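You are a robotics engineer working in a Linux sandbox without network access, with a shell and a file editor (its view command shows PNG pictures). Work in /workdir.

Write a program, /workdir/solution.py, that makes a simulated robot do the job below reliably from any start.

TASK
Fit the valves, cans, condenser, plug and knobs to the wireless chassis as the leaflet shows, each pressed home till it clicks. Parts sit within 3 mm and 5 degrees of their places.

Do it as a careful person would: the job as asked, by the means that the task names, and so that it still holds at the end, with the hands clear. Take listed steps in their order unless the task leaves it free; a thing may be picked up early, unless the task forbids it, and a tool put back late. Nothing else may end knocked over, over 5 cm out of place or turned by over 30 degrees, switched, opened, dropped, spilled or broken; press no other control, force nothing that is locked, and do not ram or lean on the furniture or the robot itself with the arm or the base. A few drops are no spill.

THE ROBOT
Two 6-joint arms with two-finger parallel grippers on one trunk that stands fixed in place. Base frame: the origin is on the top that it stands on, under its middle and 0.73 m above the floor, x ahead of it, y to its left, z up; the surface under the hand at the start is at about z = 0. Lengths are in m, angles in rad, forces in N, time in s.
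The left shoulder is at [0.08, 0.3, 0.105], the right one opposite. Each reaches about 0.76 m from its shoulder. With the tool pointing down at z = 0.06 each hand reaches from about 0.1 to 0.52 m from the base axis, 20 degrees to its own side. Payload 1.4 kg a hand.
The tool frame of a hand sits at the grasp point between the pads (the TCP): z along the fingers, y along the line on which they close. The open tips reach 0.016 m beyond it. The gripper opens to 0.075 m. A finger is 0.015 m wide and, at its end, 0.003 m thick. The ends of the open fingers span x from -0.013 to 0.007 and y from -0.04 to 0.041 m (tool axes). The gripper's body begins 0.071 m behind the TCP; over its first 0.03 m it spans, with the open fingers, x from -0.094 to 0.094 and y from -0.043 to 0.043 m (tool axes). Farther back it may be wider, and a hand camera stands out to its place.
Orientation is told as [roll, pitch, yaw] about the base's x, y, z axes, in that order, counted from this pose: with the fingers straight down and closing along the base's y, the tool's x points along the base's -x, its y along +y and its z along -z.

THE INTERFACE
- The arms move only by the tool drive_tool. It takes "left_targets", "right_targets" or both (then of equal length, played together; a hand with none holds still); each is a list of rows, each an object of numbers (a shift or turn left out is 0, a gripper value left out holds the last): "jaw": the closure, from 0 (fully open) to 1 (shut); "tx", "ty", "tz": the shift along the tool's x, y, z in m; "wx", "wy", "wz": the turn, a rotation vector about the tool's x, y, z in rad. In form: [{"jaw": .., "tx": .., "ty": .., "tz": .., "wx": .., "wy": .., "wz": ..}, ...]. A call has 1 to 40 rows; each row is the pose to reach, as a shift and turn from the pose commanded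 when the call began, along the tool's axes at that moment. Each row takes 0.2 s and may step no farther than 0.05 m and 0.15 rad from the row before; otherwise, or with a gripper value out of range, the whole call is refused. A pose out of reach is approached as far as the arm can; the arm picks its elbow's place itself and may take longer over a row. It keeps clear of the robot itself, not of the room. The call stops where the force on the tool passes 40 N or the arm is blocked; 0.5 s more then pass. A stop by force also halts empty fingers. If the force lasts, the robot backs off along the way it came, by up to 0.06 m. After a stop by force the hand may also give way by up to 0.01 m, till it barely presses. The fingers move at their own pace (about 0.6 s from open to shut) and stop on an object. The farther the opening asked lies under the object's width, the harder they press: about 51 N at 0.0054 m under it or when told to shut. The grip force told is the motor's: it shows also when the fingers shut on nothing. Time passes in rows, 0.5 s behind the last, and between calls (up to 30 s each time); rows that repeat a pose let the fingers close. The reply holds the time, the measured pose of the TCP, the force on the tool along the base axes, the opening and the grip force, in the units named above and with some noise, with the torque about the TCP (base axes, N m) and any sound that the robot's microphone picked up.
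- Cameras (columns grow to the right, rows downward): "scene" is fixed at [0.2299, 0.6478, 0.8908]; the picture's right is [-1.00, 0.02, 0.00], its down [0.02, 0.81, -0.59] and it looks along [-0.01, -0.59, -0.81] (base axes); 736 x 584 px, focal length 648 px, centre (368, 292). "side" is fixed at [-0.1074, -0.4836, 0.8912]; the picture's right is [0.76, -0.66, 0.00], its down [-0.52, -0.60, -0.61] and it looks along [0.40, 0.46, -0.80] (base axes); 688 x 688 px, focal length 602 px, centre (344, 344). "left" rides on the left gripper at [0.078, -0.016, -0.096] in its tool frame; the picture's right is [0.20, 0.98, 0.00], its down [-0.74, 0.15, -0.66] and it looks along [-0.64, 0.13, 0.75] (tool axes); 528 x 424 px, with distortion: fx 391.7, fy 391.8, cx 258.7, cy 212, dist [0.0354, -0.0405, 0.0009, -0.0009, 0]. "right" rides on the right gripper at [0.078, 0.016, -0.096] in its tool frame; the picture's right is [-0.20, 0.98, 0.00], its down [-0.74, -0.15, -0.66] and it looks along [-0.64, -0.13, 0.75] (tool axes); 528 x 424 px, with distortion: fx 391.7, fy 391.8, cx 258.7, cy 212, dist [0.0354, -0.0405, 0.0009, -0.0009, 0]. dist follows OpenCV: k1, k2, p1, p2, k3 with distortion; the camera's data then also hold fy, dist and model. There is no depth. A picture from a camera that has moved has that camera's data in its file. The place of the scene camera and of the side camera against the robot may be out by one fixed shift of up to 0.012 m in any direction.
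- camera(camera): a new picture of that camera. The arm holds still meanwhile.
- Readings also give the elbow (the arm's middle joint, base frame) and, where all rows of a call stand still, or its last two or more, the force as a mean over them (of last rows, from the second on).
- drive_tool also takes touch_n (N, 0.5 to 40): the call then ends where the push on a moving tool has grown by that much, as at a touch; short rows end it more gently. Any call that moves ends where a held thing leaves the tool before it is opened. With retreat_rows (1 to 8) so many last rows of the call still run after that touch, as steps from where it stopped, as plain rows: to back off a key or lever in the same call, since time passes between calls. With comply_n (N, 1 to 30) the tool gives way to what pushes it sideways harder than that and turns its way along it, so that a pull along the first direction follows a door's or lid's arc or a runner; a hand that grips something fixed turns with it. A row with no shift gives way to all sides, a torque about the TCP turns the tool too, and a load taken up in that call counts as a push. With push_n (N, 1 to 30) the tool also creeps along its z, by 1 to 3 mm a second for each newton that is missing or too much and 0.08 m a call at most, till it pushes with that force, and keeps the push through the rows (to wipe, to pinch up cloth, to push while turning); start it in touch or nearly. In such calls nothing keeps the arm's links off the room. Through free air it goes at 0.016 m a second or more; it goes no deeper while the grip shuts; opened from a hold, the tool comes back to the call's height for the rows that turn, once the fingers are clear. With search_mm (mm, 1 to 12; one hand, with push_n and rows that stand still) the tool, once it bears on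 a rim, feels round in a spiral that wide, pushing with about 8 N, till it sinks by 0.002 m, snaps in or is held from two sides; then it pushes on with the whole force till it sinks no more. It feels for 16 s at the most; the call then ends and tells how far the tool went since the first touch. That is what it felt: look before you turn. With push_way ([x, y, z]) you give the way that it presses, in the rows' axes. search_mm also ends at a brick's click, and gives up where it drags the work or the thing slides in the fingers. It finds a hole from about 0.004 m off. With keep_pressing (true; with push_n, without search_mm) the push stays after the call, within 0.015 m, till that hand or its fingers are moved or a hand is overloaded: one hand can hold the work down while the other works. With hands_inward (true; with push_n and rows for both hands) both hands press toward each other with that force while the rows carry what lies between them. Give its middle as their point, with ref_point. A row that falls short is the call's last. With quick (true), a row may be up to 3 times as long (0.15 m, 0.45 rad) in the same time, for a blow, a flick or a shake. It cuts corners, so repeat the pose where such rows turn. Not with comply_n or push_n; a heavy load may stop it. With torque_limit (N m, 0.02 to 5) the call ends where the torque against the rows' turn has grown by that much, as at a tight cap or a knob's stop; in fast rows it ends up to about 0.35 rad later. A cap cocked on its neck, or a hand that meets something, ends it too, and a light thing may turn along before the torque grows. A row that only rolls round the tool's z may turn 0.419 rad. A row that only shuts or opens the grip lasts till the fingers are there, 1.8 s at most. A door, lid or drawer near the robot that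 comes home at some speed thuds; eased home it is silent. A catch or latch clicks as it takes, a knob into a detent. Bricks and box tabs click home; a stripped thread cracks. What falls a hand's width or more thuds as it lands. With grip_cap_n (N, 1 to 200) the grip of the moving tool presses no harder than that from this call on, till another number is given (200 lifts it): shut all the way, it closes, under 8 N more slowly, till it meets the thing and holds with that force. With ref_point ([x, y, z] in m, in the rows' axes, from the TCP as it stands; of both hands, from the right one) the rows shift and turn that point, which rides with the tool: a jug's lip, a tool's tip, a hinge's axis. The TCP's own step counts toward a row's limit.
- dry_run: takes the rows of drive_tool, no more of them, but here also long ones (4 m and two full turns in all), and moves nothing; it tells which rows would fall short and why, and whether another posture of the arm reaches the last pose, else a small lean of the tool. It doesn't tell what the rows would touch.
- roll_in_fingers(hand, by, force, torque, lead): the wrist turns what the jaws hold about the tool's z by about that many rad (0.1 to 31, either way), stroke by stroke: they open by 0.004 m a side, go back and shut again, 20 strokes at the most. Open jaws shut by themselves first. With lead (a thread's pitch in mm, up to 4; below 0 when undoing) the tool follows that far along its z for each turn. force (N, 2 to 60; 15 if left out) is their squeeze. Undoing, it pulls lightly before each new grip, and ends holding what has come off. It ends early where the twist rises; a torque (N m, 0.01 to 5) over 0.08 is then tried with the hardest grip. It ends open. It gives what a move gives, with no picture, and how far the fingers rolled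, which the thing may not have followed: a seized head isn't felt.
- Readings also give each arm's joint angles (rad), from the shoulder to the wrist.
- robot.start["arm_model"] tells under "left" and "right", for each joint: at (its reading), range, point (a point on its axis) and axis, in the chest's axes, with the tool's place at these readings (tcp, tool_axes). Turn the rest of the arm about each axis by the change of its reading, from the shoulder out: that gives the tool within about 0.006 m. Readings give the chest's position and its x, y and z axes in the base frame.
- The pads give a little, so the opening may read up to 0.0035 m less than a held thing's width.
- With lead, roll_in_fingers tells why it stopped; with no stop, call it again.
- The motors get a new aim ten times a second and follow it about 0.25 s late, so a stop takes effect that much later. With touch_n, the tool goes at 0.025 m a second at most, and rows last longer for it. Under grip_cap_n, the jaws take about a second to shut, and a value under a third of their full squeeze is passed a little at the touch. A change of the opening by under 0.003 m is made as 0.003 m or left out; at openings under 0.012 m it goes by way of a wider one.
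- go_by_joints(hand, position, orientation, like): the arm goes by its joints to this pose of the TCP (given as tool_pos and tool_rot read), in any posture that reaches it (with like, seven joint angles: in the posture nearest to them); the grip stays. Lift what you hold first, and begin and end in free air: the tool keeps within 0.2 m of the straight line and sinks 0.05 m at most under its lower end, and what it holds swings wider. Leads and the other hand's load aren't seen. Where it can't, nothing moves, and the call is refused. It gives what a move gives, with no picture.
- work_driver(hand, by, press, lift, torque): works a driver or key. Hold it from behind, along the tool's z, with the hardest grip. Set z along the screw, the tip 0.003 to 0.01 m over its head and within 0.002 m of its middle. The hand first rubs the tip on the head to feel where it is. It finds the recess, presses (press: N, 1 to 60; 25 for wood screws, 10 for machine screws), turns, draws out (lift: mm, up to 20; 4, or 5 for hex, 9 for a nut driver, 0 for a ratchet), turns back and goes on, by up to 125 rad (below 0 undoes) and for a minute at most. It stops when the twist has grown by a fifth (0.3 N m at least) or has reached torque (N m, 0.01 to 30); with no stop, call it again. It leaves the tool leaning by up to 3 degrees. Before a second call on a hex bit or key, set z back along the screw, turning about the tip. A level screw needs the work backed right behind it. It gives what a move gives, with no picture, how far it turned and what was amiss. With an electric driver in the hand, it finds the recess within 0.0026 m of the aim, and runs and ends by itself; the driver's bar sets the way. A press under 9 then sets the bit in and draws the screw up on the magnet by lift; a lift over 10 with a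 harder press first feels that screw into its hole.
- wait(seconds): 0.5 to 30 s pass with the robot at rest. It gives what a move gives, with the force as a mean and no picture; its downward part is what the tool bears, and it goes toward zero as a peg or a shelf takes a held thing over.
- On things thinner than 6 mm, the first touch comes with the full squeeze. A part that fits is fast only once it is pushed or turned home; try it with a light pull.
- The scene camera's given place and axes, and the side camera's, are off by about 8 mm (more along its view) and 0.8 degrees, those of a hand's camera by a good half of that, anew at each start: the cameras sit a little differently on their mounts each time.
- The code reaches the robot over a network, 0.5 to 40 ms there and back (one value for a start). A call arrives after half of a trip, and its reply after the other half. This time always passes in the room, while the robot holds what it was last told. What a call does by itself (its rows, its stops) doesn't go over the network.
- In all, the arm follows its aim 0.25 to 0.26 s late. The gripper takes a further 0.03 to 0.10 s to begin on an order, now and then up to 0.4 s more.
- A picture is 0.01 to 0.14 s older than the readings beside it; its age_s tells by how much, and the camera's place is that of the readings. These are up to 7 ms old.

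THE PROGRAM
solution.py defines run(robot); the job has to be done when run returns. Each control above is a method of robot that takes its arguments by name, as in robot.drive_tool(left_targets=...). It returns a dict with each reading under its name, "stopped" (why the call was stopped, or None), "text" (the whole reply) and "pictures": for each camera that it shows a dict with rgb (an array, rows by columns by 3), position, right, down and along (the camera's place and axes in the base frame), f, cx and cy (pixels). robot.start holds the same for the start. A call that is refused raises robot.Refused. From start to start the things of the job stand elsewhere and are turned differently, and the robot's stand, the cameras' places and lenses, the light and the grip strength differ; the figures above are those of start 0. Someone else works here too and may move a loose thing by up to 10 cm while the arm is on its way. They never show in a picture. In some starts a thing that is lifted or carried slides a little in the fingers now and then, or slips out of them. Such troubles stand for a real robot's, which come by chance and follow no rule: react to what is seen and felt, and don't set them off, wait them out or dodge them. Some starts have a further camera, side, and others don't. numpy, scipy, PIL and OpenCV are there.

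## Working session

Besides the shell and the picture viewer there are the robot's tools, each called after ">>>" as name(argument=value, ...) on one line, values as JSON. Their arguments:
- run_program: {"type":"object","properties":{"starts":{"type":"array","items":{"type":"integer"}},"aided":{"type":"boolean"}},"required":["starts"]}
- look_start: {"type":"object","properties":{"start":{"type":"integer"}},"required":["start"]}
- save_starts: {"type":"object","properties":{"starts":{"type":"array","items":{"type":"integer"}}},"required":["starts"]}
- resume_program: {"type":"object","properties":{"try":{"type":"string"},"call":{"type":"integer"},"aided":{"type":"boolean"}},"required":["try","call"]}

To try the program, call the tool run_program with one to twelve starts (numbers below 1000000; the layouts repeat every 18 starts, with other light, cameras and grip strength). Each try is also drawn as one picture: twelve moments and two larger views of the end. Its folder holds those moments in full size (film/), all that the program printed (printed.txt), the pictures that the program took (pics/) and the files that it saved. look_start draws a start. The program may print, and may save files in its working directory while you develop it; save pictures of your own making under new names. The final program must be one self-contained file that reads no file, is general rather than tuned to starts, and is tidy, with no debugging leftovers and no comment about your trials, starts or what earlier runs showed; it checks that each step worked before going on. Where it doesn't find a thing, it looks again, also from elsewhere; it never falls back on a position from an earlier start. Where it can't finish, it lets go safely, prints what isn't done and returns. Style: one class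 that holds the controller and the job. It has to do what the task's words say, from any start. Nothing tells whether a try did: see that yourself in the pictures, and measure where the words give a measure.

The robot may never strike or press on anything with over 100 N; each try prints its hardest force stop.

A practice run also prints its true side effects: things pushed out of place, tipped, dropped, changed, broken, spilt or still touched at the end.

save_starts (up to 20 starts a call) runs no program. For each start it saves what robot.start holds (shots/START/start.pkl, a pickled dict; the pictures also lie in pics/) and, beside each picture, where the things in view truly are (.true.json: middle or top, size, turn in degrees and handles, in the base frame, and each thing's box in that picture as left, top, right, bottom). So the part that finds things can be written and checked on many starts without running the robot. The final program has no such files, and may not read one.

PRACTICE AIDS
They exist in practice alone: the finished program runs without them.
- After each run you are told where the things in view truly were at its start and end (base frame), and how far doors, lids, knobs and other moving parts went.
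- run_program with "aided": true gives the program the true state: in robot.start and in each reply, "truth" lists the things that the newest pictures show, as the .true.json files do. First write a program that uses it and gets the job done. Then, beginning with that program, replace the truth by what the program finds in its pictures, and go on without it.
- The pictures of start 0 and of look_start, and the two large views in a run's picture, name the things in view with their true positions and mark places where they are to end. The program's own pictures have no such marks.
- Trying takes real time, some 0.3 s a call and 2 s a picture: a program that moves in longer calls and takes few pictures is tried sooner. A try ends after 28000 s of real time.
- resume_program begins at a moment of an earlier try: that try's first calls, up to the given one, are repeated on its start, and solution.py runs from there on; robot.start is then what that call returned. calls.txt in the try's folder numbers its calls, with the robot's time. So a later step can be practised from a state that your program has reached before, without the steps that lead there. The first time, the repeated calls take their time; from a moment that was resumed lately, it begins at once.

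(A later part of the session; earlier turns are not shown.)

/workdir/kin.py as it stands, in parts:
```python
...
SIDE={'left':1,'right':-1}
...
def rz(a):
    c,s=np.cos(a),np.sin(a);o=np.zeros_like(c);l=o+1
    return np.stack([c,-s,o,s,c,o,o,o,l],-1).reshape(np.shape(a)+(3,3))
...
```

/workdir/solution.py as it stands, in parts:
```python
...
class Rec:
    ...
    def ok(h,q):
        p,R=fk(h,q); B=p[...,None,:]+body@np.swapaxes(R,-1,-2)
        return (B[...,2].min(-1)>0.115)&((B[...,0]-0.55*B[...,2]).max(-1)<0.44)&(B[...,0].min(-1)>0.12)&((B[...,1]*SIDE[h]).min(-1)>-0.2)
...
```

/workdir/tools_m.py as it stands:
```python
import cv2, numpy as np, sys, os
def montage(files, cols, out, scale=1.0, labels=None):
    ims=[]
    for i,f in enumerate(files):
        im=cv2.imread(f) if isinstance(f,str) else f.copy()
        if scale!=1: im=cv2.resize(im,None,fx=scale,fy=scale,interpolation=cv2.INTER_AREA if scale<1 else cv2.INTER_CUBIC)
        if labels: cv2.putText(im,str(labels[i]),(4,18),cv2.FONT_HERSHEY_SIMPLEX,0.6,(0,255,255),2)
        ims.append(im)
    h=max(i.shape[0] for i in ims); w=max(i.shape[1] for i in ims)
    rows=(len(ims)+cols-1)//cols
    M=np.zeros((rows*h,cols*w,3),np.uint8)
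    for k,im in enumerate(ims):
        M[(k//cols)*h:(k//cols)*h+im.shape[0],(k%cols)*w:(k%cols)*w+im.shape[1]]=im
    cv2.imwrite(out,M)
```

View /workdir/tmp/m0.png

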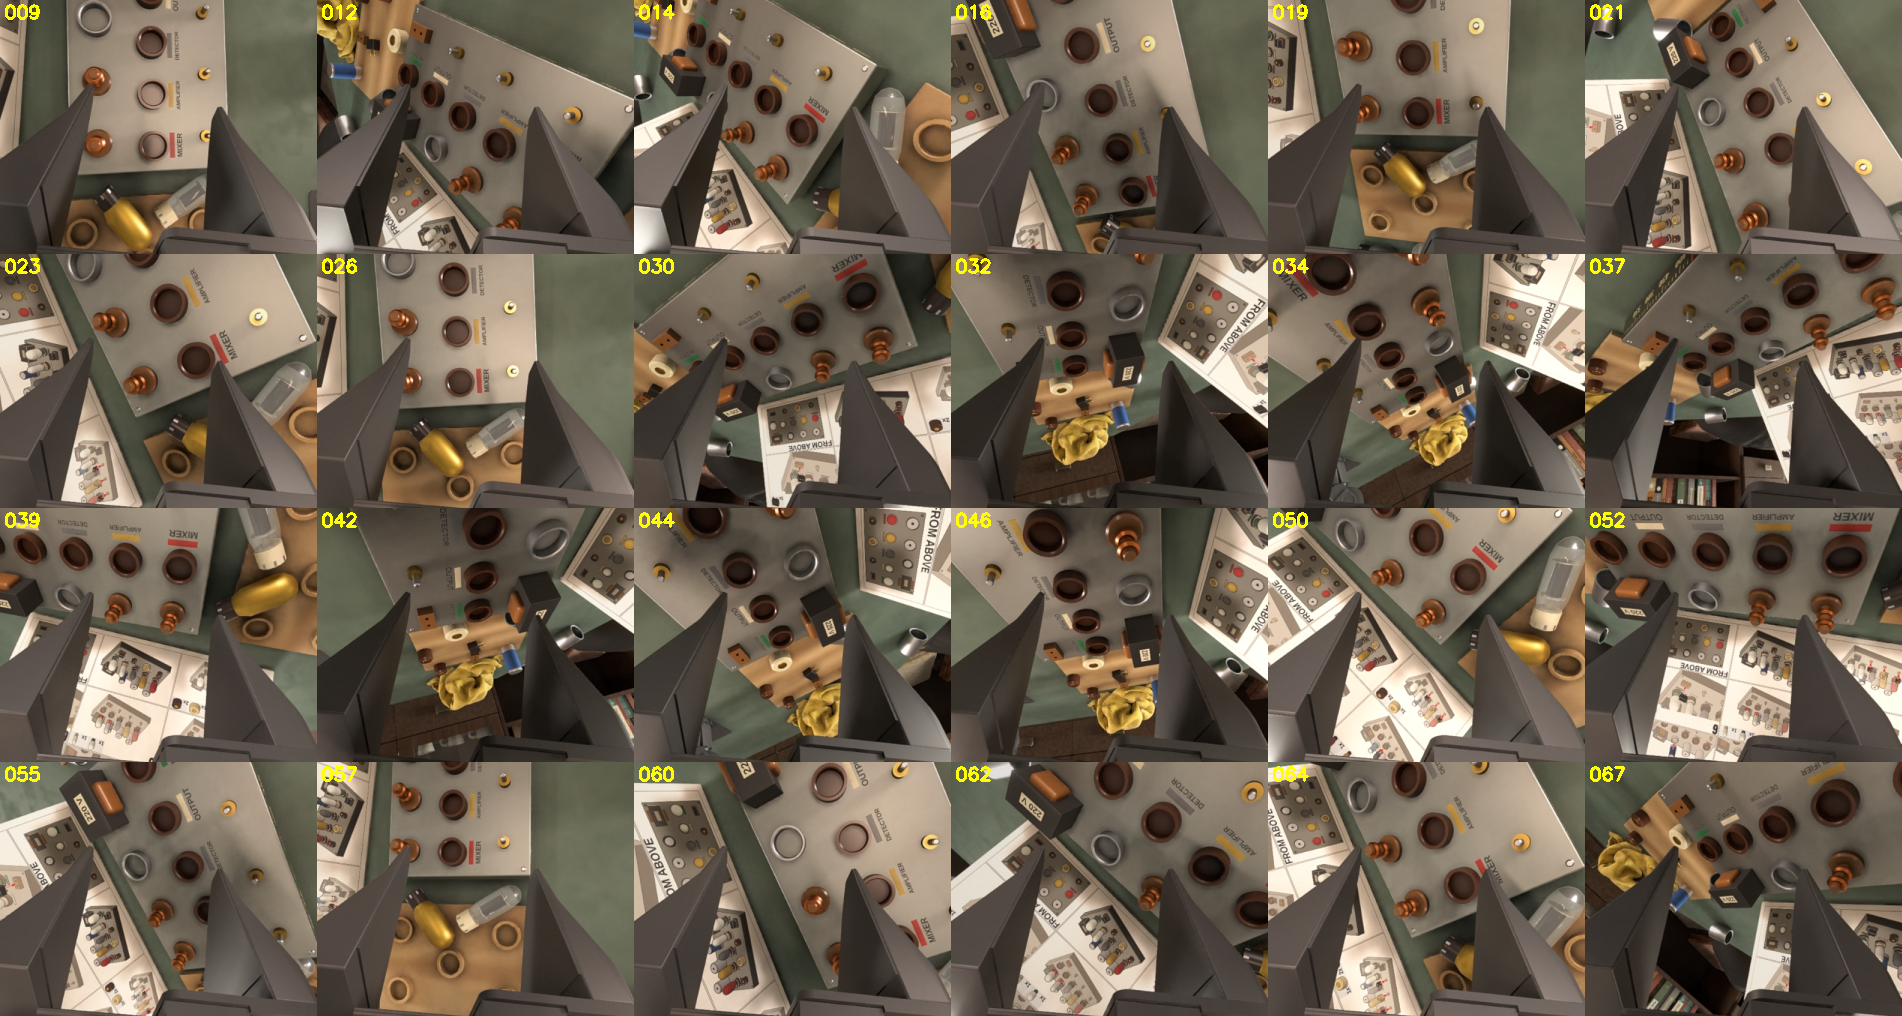

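View /workdir/tmp/m1.png

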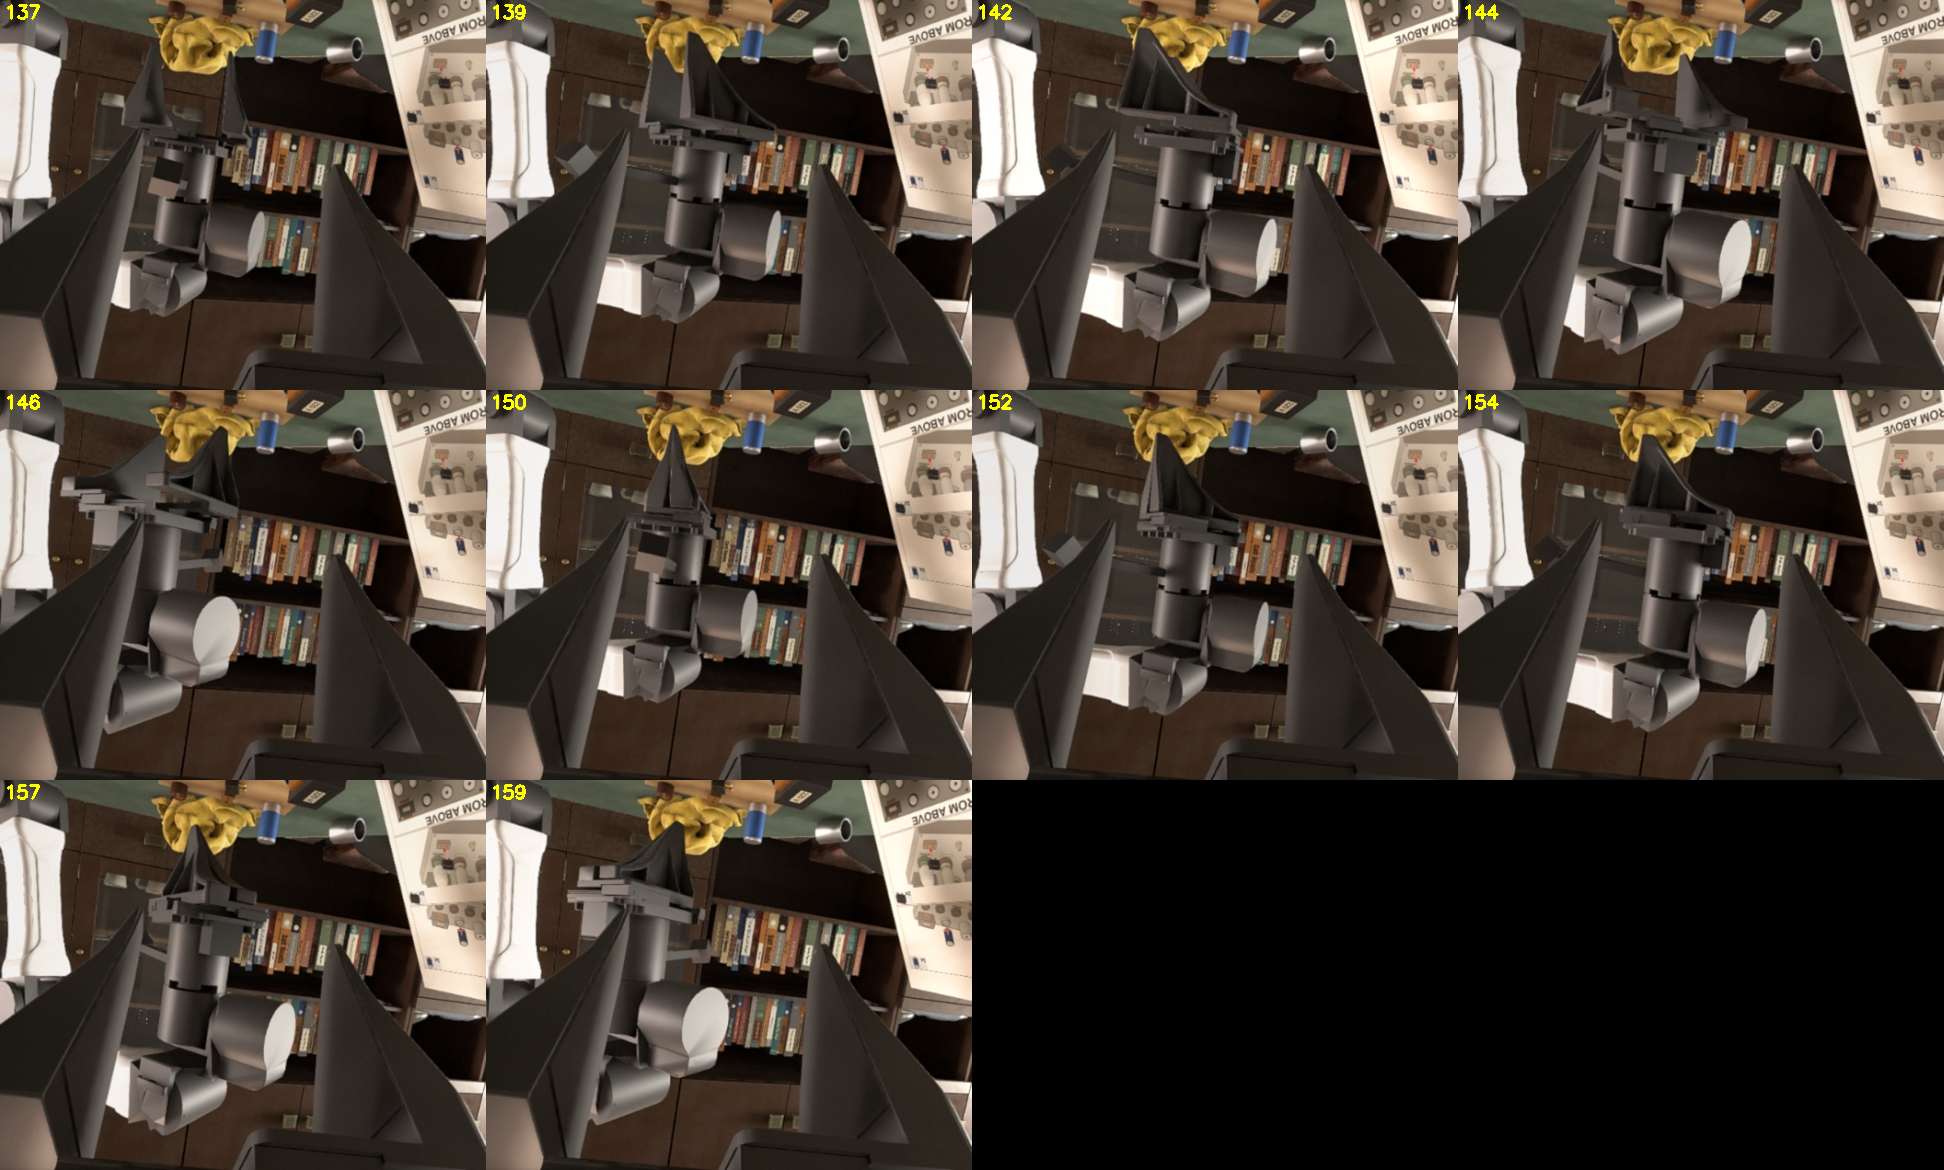

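```bash
cd /workdir; cat > devlib.py <<'EOF'
import sys,glob,json,pickle,os
import numpy as np, cv2
from kin import *
from tools_m import montage
np.set_printoptions(precision=4,suppress=True,linewidth=200)
def load_pic(f):
    m=json.load(open(f[:-4]+'.json')); im=cv2.imread(f)
    K=np.array([[m['f'],0,m['cx']],[0,m.get('fy',m['f']),m['cy']],[0,0,1]])
    if 'dist' in m: im=cv2.undistort(im,K,np.array(m['dist']))
    R=Rot.from_matrix(np.array([m['right'],m['down'],m['along']]).T).as_matrix()
    return dict(im=im,K=K,R=R,p=np.array(m['position']),f=f)
def proj(v,X):
    Y=(X-v['p'])@v['R']; return Y[...,:2]/Y[...,2:]*[v['K'][0,0],v['K'][1,1]]+v['K'][:2,2]
def load_run(d):
    L=pickle.load(open(d+'/log.pkl','rb')); F=sorted(f for f in glob.glob(d+'/pics/*.png') if not os.path.basename(f).startswith('000'))
    out=[];k=0;last=None;prev=[]
    for kind,kw,r in L:
        if kind=='cam':
            v=load_pic(F[k]); k+=1; assert kw['c'] in v['f']; v.update(c=kw['c'],q=kw['q'],op=kw['op'],truth=r.get('truth'),last=last,prev=prev[-3:]); out.append(v)
        else: last=r; prev=prev+[(kw,r)]
    return out
EOF
cat > tmp/t4.py <<'EOF'
import sys; sys.path.insert(0,'/workdir')
from devlib import *
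V=load_run('runs/005_start0')
print(str(V[3]['truth'])[:500])
F=[v for v in V if v['c']=='right']
montage([v['im'] for v in F],6,'tmp/m0.png',0.6,[v['f'][-13:-10] for v in F])
a=V[0]['im'][190:390,200:380]; b=V[1]['im'][255:455,240:470]
montage([a,b],2,'tmp/m1.png',4)
EOF
python3 tmp/t4.py
```

```text
[{'name': 'wireless chassis', 'centre': [0.33, 0.005, 0.04], 'size': [0.3, 0.19, 0.08], 'yaw': -90.0, 'tilt': 0, 'foot_top_z': [0.0, 0.08]}, {'name': 'red valve', 'centre': [0.143, 0.346, 0.016], 'size': [0.032, 0.032, 0.078], 'yaw': 139.0, 'tilt': 90, 'foot_top_z': [-0.006, 0.038]}, {'name': 'gold valve', 'centre': [0.366, 0.211, 0.027], 'size': [0.034, 0.034, 0.086], 'yaw': 35.0, 'tilt': 90, 'foot_top_z': [0.01, 0.044]}, {'name': 'grey valve', 'centre': [0.429, 0.383, 0.015], 'size': [0.03, 0.
```

View /workdir/tmp/m1.png

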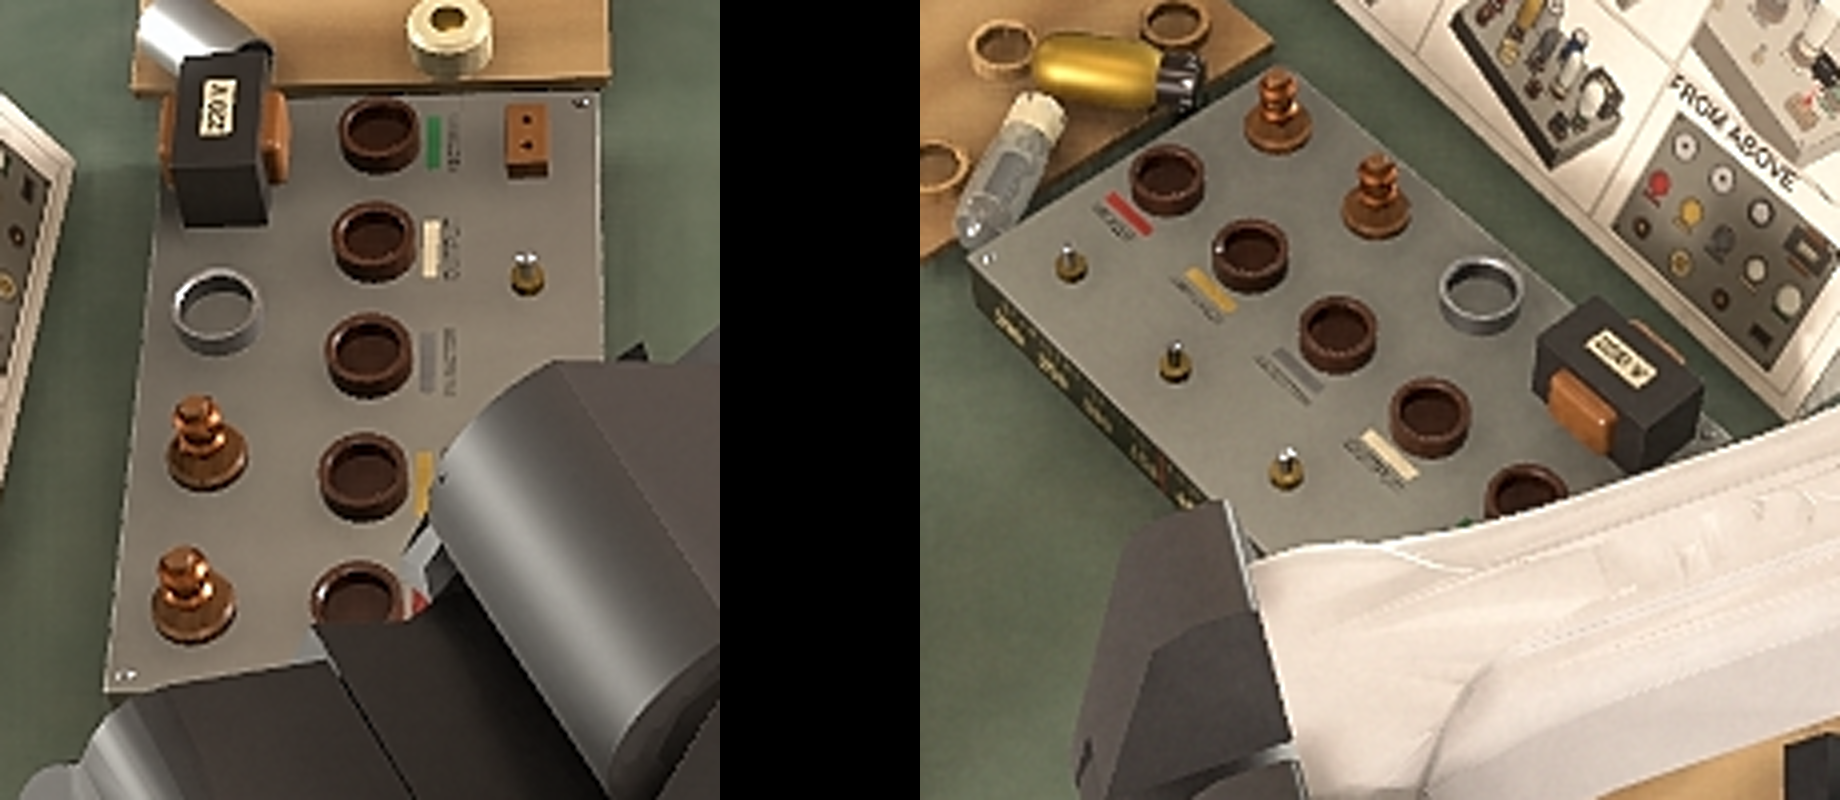

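```bash
cd /workdir; cat > tmp/t5.py <<'EOF'
import sys; sys.path.insert(0,'/workdir')
from devlib import *
from scipy.optimize import least_squares
V=load_run('runs/005_start0')
A=lambda u,v:(200+(u-1.5)/4,190+(v-1.5)/4); B=lambda u,v:(240+(u-920-1.5)/4,255+(v-1.5)/4)
def ray(v,uv):
    r=v['R']@np.linalg.solve(v['K'],[*uv,1]); return v['p'],r/np.linalg.norm(r)
def tri(*rs):
    A=sum(np.eye(3)-np.outer(d,d) for o,d in rs); b=sum((np.eye(3)-np.outer(d,d))@o for o,d in rs); return np.linalg.solve(A,b)
pts={'s0':((358,592),(1167,175)),'s1':((363,468),(1249,250)),'s2':((369,345),(1338,328)),'s3':((374,233),(1431,411)),'ring':((217,303),(1481,287)),
'coil0top':((180,557),(1276,80)),'coil1top':((193,405),(1376,163)),'coil0':((193,604),(1277,120)),'coil1':((208,452),(1377,208)),'sh2top':((528,255),(1286,452)),'sh2':((528,277),(1286,471)),'lab3':((431,249),(1390,455)),'lab2':((428,364),(1298,370)),
'trtop':((218,108),(1621,358)),'tr_a':((175,168),(1590,297)),'tr_b':((260,167),(1535,343)),'tr_c':((268,54),(1641,433)),'tr_bb':((266,226),(1535,385))}
for k,(a,b) in pts.items():
    X=tri(ray(V[0],A(*a)),ray(V[1],B(*b))); print(k,np.array([-(X[1]-0.005),X[0]-0.33,X[2]]))
def at(v,uv,z):
    o,d=ray(v,uv); X=o+d*(z-o[2])/d[2]; return np.array([-(X[1]-0.005),X[0]-0.33])
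for z in (0.03,0.035,0.04):
  print(z,at(V[0],A(105,692),z),at(V[0],A(600,92),z),at(V[0],A(526,133),z+.008),at(V[0],A(379,128),z+.008),at(V[1],B(968,257),z),at(V[1],B(1071,266),z),at(V[1],B(1175,366),z),at(V[1],B(1286,471),z))
F=[v for v in V if v['c']=='right']
g=lambda n:[v for v in V if f'/{n:03d}_' in v['f']][0]['im']
montage([g(52)[0:210,0:528],g(16)[0:210,0:528]],1,'tmp/m1.png',3.2)
EOF
python3 tmp/t5.py
```

```text
s0 [-0.1245 -0.0007  0.056 ]
s1 [-0.0662  0.0003  0.0538]
s2 [-0.0057  0.0011  0.0539]
s3 [0.0542 0.0021 0.0527]
ring [0.0178 0.065  0.0531]
coil0top [-0.1218  0.0633  0.0781]
coil1top [-0.0524  0.0644  0.0781]
coil0 [-0.1235  0.0636  0.0485]
coil1 [-0.0519  0.0641  0.0466]
sh2top [ 0.0345 -0.063   0.0609]
sh2 [ 0.0343 -0.0627  0.0466]
lab3 [ 0.0543 -0.0211  0.0414]
lab2 [-0.0065 -0.0218  0.0418]
trtop [0.1004 0.0675 0.0803]
tr_a [0.0676 0.0821 0.0796]
tr_b [0.0694 0.0475 0.0777]
tr_c [0.1327 0.0482 0.0781]
tr_bb [0.0681 0.0506 0.0423]
0.03 [-0.147   0.1049] [ 0.1578 -0.0849] [ 0.1266 -0.0524] [0.131  0.0124] [-0.1648 -0.0983] [-0.1291 -0.0654] [-0.052  -0.0652] [ 0.0243 -0.0645]
0.035 [-0.1499  0.1037] [ 0.1532 -0.085 ] [ 0.1221 -0.0527] [0.1265 0.0118] [-0.161  -0.1002] [-0.1255 -0.0675] [-0.0489 -0.0674] [ 0.027  -0.0667]
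0.04 [-0.1527  0.1025] [ 0.1485 -0.0851] [ 0.1176 -0.0529] [0.122  0.0111] [-0.1572 -0.1022] [-0.1219 -0.0697] [-0.0457 -0.0696] [ 0.0297 -0.0688]
```

View /workdir/tmp/m1.png

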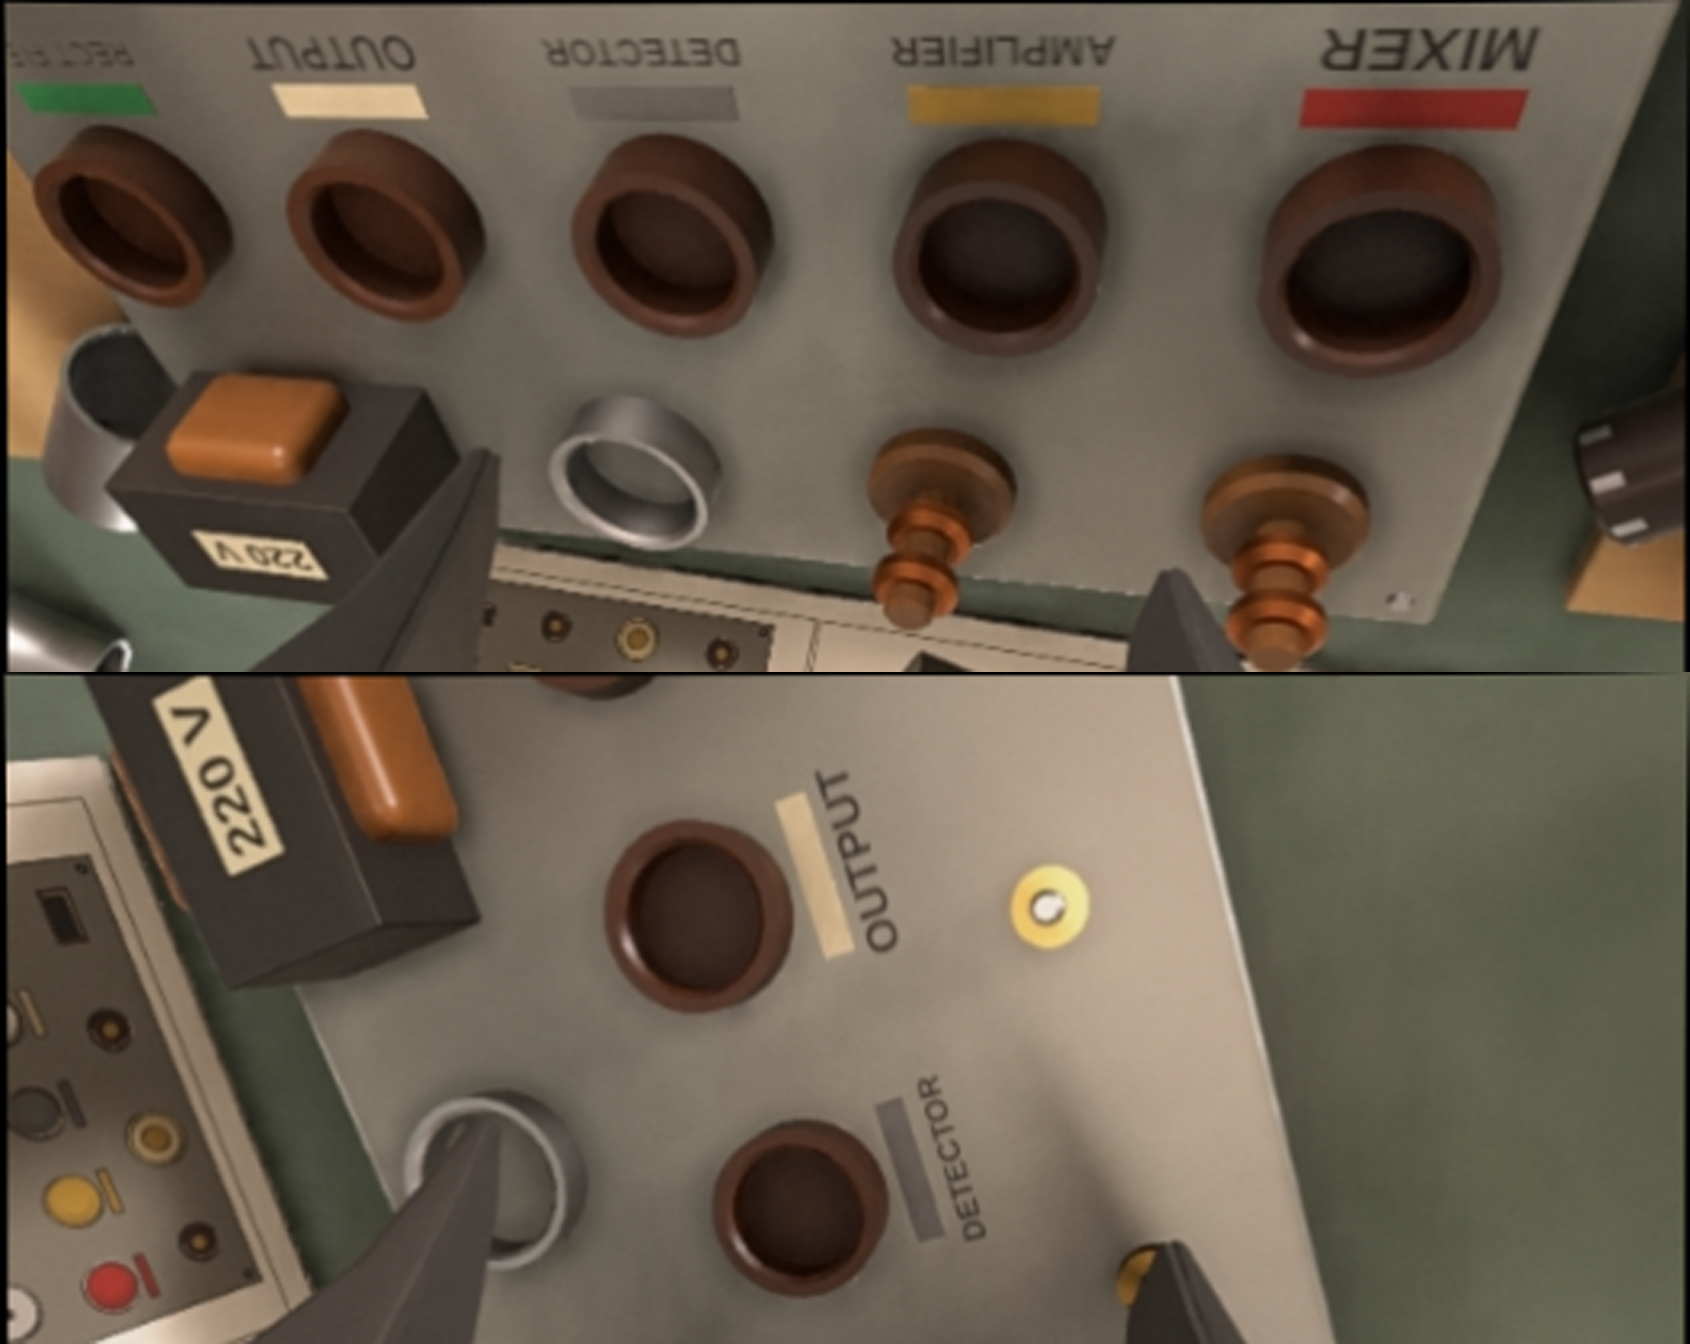

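```bash
cd /workdir; cat > vis0.py <<'EOF'
from devlib import *
from scipy.spatial import ConvexHull
def turned(profile,at=(0,0),n=32):
    a=np.arange(n)*2*np.pi/n
    return np.concatenate([np.c_[at[0]+r*np.cos(a),at[1]+r*np.sin(a),np.full(n,z)] for r,z in profile])
def block(c,size):
    return np.array(c)+np.array([[x,y,z] for x in(-.5,.5) for y in(-.5,.5) for z in(-.5,.5)])*size
def planes(P):
    e=ConvexHull(P).equations; return e[np.unique(np.round(e*[50,50,50,5000]),axis=0,return_index=True)[1]]
def circle(r,z,at=(0,0),n=40):
    a=np.arange(n)*2*np.pi/n
    return np.c_[at[0]+r*np.cos(a),at[1]+r*np.sin(a),np.full(n,z),-np.sin(a),np.cos(a),0*a]
def seg(a,b,n):
    a,b=np.array(a,float),np.array(b,float); t=(np.arange(n)[:,None]+0.8)/(n+0.6)
    return np.c_[a+(b-a)*t,np.tile((b-a)/np.linalg.norm(b-a),(n,1))]
def rect(c,size,z,n=(12,3)):
    x0,y0=np.array(c)-np.array(size)/2; x1,y1=np.array(c)+np.array(size)/2
    return np.vstack([seg((x0,y0,z),(x1,y0,z),n[0]),seg((x1,y0,z),(x1,y1,z),n[1]),seg((x1,y1,z),(x0,y1,z),n[0]),seg((x0,y1,z),(x0,y0,z),n[1])])
def prep(v):
    g=np.sqrt(v['im'].astype(np.float32)/255+0.01); v['g']=cv2.GaussianBlur(g,(0,0),0.6)
def samples(v,T,pieces,lines,step=3.0):
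    """returns per sample: index description so that geometry can be re-evaluated"""
    R,t=T; ia=[];ib=[];w=[];N=[];off=0;who=[]
    for k,P in enumerate(pieces):
        X=P@R.T+t; 
        if ((X-v['p'])@v['R'][:,2]).min()>0.02:
            u=proj(v,X); h=cv2.convexHull(u.astype(np.float32),returnPoints=False)[:,0]
            e=u[np.roll(h,-1)]-u[h]; L=np.linalg.norm(e,axis=1)+1e-9; cum=np.r_[0,np.cumsum(L)]
            s=np.arange(0.5,cum[-1],step); i=np.searchsorted(cum,s)-1
            ia.append(h[i]+off); ib.append(np.roll(h,-1)[i]+off); w.append((s-cum[i])/L[i]); N.append(np.c_[e[i,1],-e[i,0]]/L[i,None]); who.append(np.full(len(i),k))
        off+=len(P)
    if len(lines):
        X=lines[:,:3]@R.T+t; ok=np.flatnonzero((X-v['p'])@v['R'][:,2]>0.02)
        e=proj(v,X[ok]+1e-4*lines[ok,3:]@R.T)-proj(v,X[ok]); e/=np.linalg.norm(e,axis=1)[:,None]+1e-12
        ia.append(ok+off); ib.append(ok+off); w.append(0.0*ok); N.append(np.c_[e[:,1],-e[:,0]]); who.append(np.full(len(ok),-1))
    return [np.concatenate(a) for a in (ia,ib,w,N,who)]
def allpts(pieces,lines): return np.vstack(list(pieces)+([lines[:,:3]] if len(lines) else []))
def hidden(X,o,PL,eps=0.0004):
    hid=np.zeros(len(X),bool); D=o-X
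    for E in PL:
        a=X@E[:,:3].T+E[:,3]+eps; b=D@E[:,:3].T
        with np.errstate(all='ignore'): t=-a/b
        t0=np.where(b<0,t,0).max(1); t1=np.where(b>0,t,1).min(1)
        hid|=np.maximum(t0,0)<np.minimum(t1,1)
    return hid
def profiles(v,u,n,L):
    s=np.arange(-L-1,L+1.01,0.5); tg=np.c_[-n[:,1],n[:,0]]; acc=0
    for k in(-1.2,0,1.2):
        m=(u[:,None]+s[None,:,None]*n[:,None]+k*tg[:,None]).astype(np.float32)
        acc=acc+cv2.remap(v['g'],m[...,0],m[...,1],cv2.INTER_LINEAR,borderMode=cv2.BORDER_REPLICATE)
    d=np.linalg.norm(acc[:,3:]-acc[:,:-3],axis=2)/4.5; s=(s[3:]+s[:-3])/2
    a,b,c=d[:,:-2],d[:,1:-1],d[:,2:]; pk=(b>a)&(b>=c)
    pos=s[1:-1]+0.25*(a-c)/np.minimum(a-2*b+c,-1e-9)
    return np.where(pk,pos,0),np.where(pk,b*b/(b*b+0.02**2)*(b>0.006),0)
def assign(pos,st,shift,sig):
    w=st*np.exp(-0.5*((pos-shift[:,None])/sig)**2); W=w.sum(1)
    return (w*pos).sum(1)/(W+1e-12),W/(W+0.25)
def orient_maps(v,blur=2.0):
    gx=cv2.Sobel(v['g'],-1,1,0)/8; gy=cv2.Sobel(v['g'],-1,0,1)/8
    a,b,c=(gx*gx).sum(2),(gx*gy).sum(2),(gy*gy).sum(2); m=a+c+0.015**2
    return cv2.GaussianBlur(np.dstack([(a-c)/m,2*b/m]),(0,0),blur)
def coarse(v,u,n,rng=50,angles=np.radians(np.arange(-6,7,2)),scales=(1,)):
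    M=orient_maps(v); M=np.pad(M,((200,200),(200,200),(0,0))); best=(-1e9,)
    if len(u)>500: i=np.linspace(0,len(u)-1,500).astype(int); u,n=u[i],n[i]
    c=v['K'][:2,2]
    for an in angles:
      for sc in scales:
        Q=np.array([[np.cos(an),-np.sin(an)],[np.sin(an),np.cos(an)]]); uu=np.round((u-c)@Q.T*sc+c).astype(int)+200; nn=n@Q.T
        S=0
        for (x,y),(a,b) in zip(uu,nn): S=S+M[y-rng:y+rng+1:2,x-rng:x+rng+1:2]@np.array([a*a-b*b,2*a*b],np.float32)
        j,i=np.unravel_index(S.argmax(),S.shape)
        if S[j,i]>best[0]: best=(S[j,i],an,2*i-rng,2*j-rng,sc)
    return best
def camjac(v,X,n):
    """d(n.u)/d(camera shift, turn in camera axes)"""
    Y=(X-v['p'])@v['R']; f=v['K'][0,0]
    g=f/Y[:,2:]*np.c_[n,-(n*Y[:,:2]).sum(1)/Y[:,2]]
    return np.c_[-g,np.cross(g,Y)],g@v['R'].T
def movecam(v,d):
    v['p']=v['p']+v['R']@d[:3]; v['R']=v['R']@Rot.from_rotvec(d[3:]).as_matrix()
def draw(v,u,w=None,scale=2):
    im=cv2.resize(v['im'],None,fx=scale,fy=scale,interpolation=cv2.INTER_CUBIC)
    for k,p in enumerate(u):
        c=(0,255,0) if w is None or w[k]>0.5 else (0,0,255)
        cv2.circle(im,tuple(np.round(((p+0.5)*scale-0.5)*4).astype(int)),3,c,-1,cv2.LINE_AA,2)
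    return im
EOF
cat > tmp/ba.py <<'EOF'
import sys; sys.path.insert(0,'/workdir')
from vis0 import *
P0=dict(deck=0.04,pitch=0.06,sy=0.0,sx=0.0,sr=0.0175,si=0.0135,sh=0.012,ly=-0.0235,lw=0.03,lh=0.006,c0x=-0.118,c1x=-0.047,cy=0.063,cr=0.016,ch=0.005,cr2=0.006,ch2=0.04,w1=0.018,w2=0.03,wr=0.009,wh=0.005,
 rx=0.022,ry=0.063,rr=0.018,ri=0.0155,rh=0.012,tx=0.105,ty=0.064,tw=0.064,td=0.035,th=0.04,k0=-0.118,k1=-0.04,k2=0.04,ky=-0.064,br=0.0075,bh=0.004,kr=0.003,kh=0.02,px=0.118,py=-0.06,pw=0.032,pd=0.018,ph=0.01,hs=0.007,hr=0.002,vw=0.032,vd=0.013)
def model(p):
    z=p['deck']; pc=[]; ln=[rect((0,0),(0.3,0.19),z,(70,45))]
    for i in range(5):
        at=(p['sx']+(i-2)*p['pitch'],p['sy']); pc.append(turned([(p['sr'],z),(p['sr'],z+p['sh'])],at)); ln+= [circle(p['si'],z+p['sh'],at),rect((at[0],p['ly']),(p['lw'],p['lh']),z)]
    for x in(p['c0x'],p['c1x']):
        at=(x,p['cy']); pc+=[turned([(p['cr'],z),(p['cr'],z+p['ch'])],at),turned([(p['cr2'],z+p['ch']),(p['cr2'],z+p['ch2'])],at)]
        pc+=[turned([(p['wr'],z+w-p['wh']/2),(p['wr'],z+w+p['wh']/2)],at) for w in(p['w1'],p['w2'])]
    at=(p['rx'],p['ry']); pc.append(turned([(p['rr'],z),(p['rr'],z+p['rh'])],at)); ln.append(circle(p['ri'],z+p['rh'],at))
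    pc.append(block((p['tx'],p['ty'],z+p['th']/2),(p['tw'],p['td'],p['th']))); ln.append(rect((p['tx'],p['ty']),(p['vw'],p['vd']),z+p['th'],(12,5)))
    for x in(p['k0'],p['k1'],p['k2']):
        at=(x,p['ky']); pc+=[turned([(p['br'],z),(p['br'],z+p['bh'])],at),turned([(p['kr'],z+p['bh']),(p['kr'],z+p['kh'])],at)]
    pc.append(block((p['px'],p['py'],z+p['ph']/2),(p['pw'],p['pd'],p['ph']))); ln+=[circle(p['hr'],z+p['ph'],(p['px']+s*p['hs'],p['py']),10) for s in(-1,1)]
    return pc,np.vstack(ln)
T=(rz(np.array(-np.pi/2)),np.array([0.33,0.005,0]))
def fmask(V):
    S=np.array([cv2.GaussianBlur(v['im'],(0,0),1).astype(np.float32).mean(2) for v in V]); m=(np.percentile(S,85,axis=0)<105).astype(np.uint8)
    m[:125]=0; m=cv2.morphologyEx(m,cv2.MORPH_OPEN,np.ones((5,5))); m=cv2.dilate(m,np.ones((9,9))); m[330:]=1; m[:5]=1; m[:,:6]=1; m[:,-6:]=1
    return m
def get(v,pc,ln,PL):
    ia,ib,w,n,who=samples(v,T,pc,ln); A=allpts(pc,ln); Xl=A[ia]*(1-w[:,None])+A[ib]*w[:,None]; X=Xl@T[0].T+T[1]; u=proj(v,X)
    H,W=v['mask'].shape; ok=(u[:,0]>0)&(u[:,1]>0)&(u[:,0]<W-1)&(u[:,1]<H-1)
    ok[ok]=v['mask'][u[ok,1].astype(int),u[ok,0].astype(int)]==0
    ok[ok]=~hidden(Xl[ok],T[0].T@(v['p']-T[1]),PL)
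    return ia[ok],ib[ok],w[ok],n[ok],X[ok],u[ok]
def fitcam(v,pc,ln,PL,sigs):
    for sig in sigs:
        ia,ib,w,n,X,u=get(v,pc,ln,PL); pos,st=profiles(v,u,n,int(3*sig+1)); J,_=camjac(v,X,n); d=np.zeros(6)
        for it in range(5):
            r,ww=assign(pos,st,J@d,sig); H=(J.T*ww)@J; d=np.linalg.solve(H/sig**2+np.diag([1/0.002**2]*3+[1/0.02**2]*3),(J.T*ww)@r/sig**2)
        movecam(v,d)
    v['H']=H; v['score']=ww.mean(); return u,ww
if __name__=='__main__':
    V=[v for v in load_run('runs/005_start0') if v['c'] in SIDE][:48]
    for h in SIDE:
        m=fmask([v for v in V if v['c']==h])
        for v in V:
            if v['c']==h: v['mask']=m
    p=dict(P0); pc,ln=model(p); PL=[planes(x) for x in pc]
    for v in V:
        prep(v); v['p0'],v['R0']=v['p'].copy(),v['R'].copy()
        _,_,_,n,X,u=get(v,pc,ln,PL); s,an,dx,dy,sc=coarse(v,u,n,scales=(0.96,1,1.04)); f=v['K'][0,0]
        movecam(v,np.array([0,0,(sc-1)*0.18,dy/f,-dx/f,0])); movecam(v,np.array([0,0,0,0,0,-an]))
        u,ww=fitcam(v,pc,ln,PL,(4,3,2,2,1.5,1.5)); print(v['f'][-13:],int(s),np.degrees(an).round(),dx,dy,sc,round(v['score'],2),end=' | ')
    keys=list(p)
    for it,sig in enumerate([2,2,1.5,1.5,1.2,1,1,0.8,0.8,0.7,0.7]):
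        pc,ln=model(p); PL=[planes(x) for x in pc]; A=allpts(pc,ln)
        D=np.array([(allpts(*model({**p,k:p[k]+1e-4}))-A)/1e-4 for k in keys])@T[0].T
        HH=np.eye(len(keys))/0.001**2; bb=np.zeros(len(keys))
        for v in V:
            fitcam(v,pc,ln,PL,(sig,))
            if v['score']<0.42: continue
            ia,ib,w,n,X,u=get(v,pc,ln,PL); pos,st=profiles(v,u,n,int(3*sig+1)); J,g=camjac(v,X,n)
            Jp=((D[:,ia]*(1-w[:,None])+D[:,ib]*w[:,None])*g).sum(2).T; r,ww=assign(pos,st,0*w,sig)
            Hc=np.linalg.inv((J.T*ww)@J+1e-3*np.eye(6)); B=(Jp.T*ww)@J
            HH+=(Jp.T*ww)@Jp-B@Hc@B.T; bb+=(Jp.T*ww)@r-B@Hc@((J.T*ww)@r)
        d=np.linalg.solve(HH,bb)*1.5
        for k,x in zip(keys,d): p[k]+=x*(k!='deck')
        print(it,np.abs(d).max(),np.mean([v['score'] for v in V]))
    print({k:round(x*1000,2) for k,x in p.items()})
    print(np.array([v['score'] for v in V]).round(2))
    pickle.dump((p,[{k:x for k,x in v.items() if k not in('g',)} for v in V]),open('tmp/ba.pkl','wb'))
    montage([draw(V[i],*fitcam(V[i],pc,ln,PL,(0.7,))) for i in(2,14,30,41)],2,'tmp/m0.png',0.93)
EOF
time python3 tmp/ba.py | sed 's/np.float64//g'
```

```text
/009_left.png 266 0.0 6 -8 1 0.75 | /012_left.png 214 0.0 -4 -4 1 0.71 | /014_left.png 220 -2.0 -4 -6 0.96 0.72 | /016_left.png 278 0.0 6 -4 0.96 0.73 | /019_left.png 265 0.0 8 -4 0.96 0.72 | /021_left.png 248 0.0 0 -2 1 0.74 | /023_left.png 269 0.0 2 -6 0.96 0.71 | /026_left.png 269 0.0 6 -8 0.96 0.75 | /030_left.png 222 0.0 -2 -6 1 0.71 | /032_left.png 240 0.0 -2 -2 1 0.74 | /034_left.png 215 0.0 -2 -2 1 0.74 | /037_left.png 214 0.0 0 -10 0.96 0.73 | /039_left.png 252 0.0 2 -4 1 0.74 | /042_left.png 214 0.0 -2 -8 0.96 0.71 | /044_left.png 248 0.0 -2 -6 1 0.73 | /046_left.png 238 0.0 -2 0 1 0.72 | /050_left.png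 256 0.0 0 -8 0.96 0.72 | /052_left.png 247 0.0 0 -10 0.96 0.73 | /055_left.png 258 0.0 8 -6 0.96 0.72 | /057_left.png 255 0.0 0 -10 0.96 0.74 | /060_left.png 271 0.0 2 -4 1 0.74 | /062_left.png 244 0.0 6 -8 0.96 0.71 | /064_left.png 245 0.0 2 -6 0.96 0.69 | /067_left.png 219 -2.0 -2 -4 0.96 0.73 | 072_right.png 258 2.0 6 -6 1 0.72 | 075_right.png 233 0.0 8 -14 1 0.72 | 077_right.png 232 2.0 8 -12 1 0.73 | 079_right.png 241 0.0 8 -2 1 0.72 | 082_right.png 253 0.0 8 -8 1 0.73 | 084_right.png 231 -2.0 14 12 0.96 0.71 | 087_right.png 205 0.0 -2 24 0.96 0.73 | 089_right.png 219 0.0 2 20 0.96 0.73 | 092_right.png 242 0.0 8 6 1 0.73 | 094_right.png 224 -2.0 0 18 0.96 0.7 | 097_right.png 237 0.0 4 26 0.96 0.7 | 099_right.png 236 -2.0 -10 14 0.96 0.73 | 101_right.png 204 -2.0 0 18 0.96 0.68 | 104_right.png 188 -2.0 -10 20 0.96 0.7 | 106_right.png 245 -2.0 -12 22 0.96 0.75 | 110_right.png 251 2.0 14 8 0.96 0.72 | 112_right.png 259 0.0 10 2 1 0.69 | 115_right.png 234 0.0 18 12 0.96 0.72 | 117_right.png 231 2.0 14 4 1 0.72 | 119_right.png 230 0.0 8 28 0.96 0.73 | 122_right.png 200 2.0 16 14 0.96 0.7 | 125_right.png 266 0.0 0 8 1 0.71 | 127_right.png 258 0.0 0 0 0.96 0.74 | 130_right.png 223 0.0 20 0 1 0.72 | 0 0.0027178897471935915 0.7604301379211659
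1 0.0015811942369377999 0.781168447219443
2 0.0012358155880044322 0.7642192698221937
3 0.0007919244910801716 0.7694946617740479
4 0.0009075707323540059 0.7520735221021232
5 0.0009648682518864134 0.7366035195870512
6 0.0007036338438962953 0.7338190542522028
7 0.0010527064128846386 0.7103476582056244
8 0.0009685088108144776 0.7104978081252501
9 0.0009551847571295591 0.6949087521630056
10 0.0009892582159278125 0.6948049732951861
{'deck': (40.0), 'pitch': (60.36), 'sy': (0.37), 'sx': (0.35), 'sr': (17.67), 'si': (13.2), 'sh': (10.87), 'ly': (-22.8), 'lw': (30.3), 'lh': (6.07), 'c0x': (-115.32), 'c1x': (-44.9), 'cy': (63.68), 'cr': (16.07), 'ch': (4.1), 'cr2': (6.37), 'ch2': (35.64), 'w1': (16.54), 'w2': (30.69), 'wr': (9.05), 'wh': (0.5), 'rx': (25.41), 'ry': (63.72), 'rr': (18.85), 'ri': (15.33), 'rh': (10.55), 'tx': (108.47), 'ty': (64.74), 'tw': (64.75), 'td': (35.16), 'th': (39.83), 'k0': (-115.79), 'k1': (-39.27), 'k2': (40.59), 'ky': (-64.01), 'br': (6.9), 'bh': (5.91), 'kr': (2.88), 'kh': (16.34), 'px': (116.12), 'py': (-64.07), 'pw': (33.86), 'pd': (17.58), 'ph': (10.65), 'hs': (7.52), 'hr': (1.88), 'vw': (30.7), 'vd': (12.62)}
[0.7  0.69 0.69 0.71 0.67 0.69 0.68 0.71 0.69 0.7  0.69 0.69 0.71 0.69 0.69 0.69 0.69 0.7  0.68 0.69 0.68 0.66 0.66 0.71 0.72 0.69 0.67 0.71 0.7  0.69 0.69 0.71 0.71 0.7  0.71 0.7  0.68 0.68 0.69
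 0.7  0.74 0.68 0.71 0.69 0.65 0.74 0.71 0.7 ]
real	0m26.275s
user	0m39.788s
sys	0m0.467s
```

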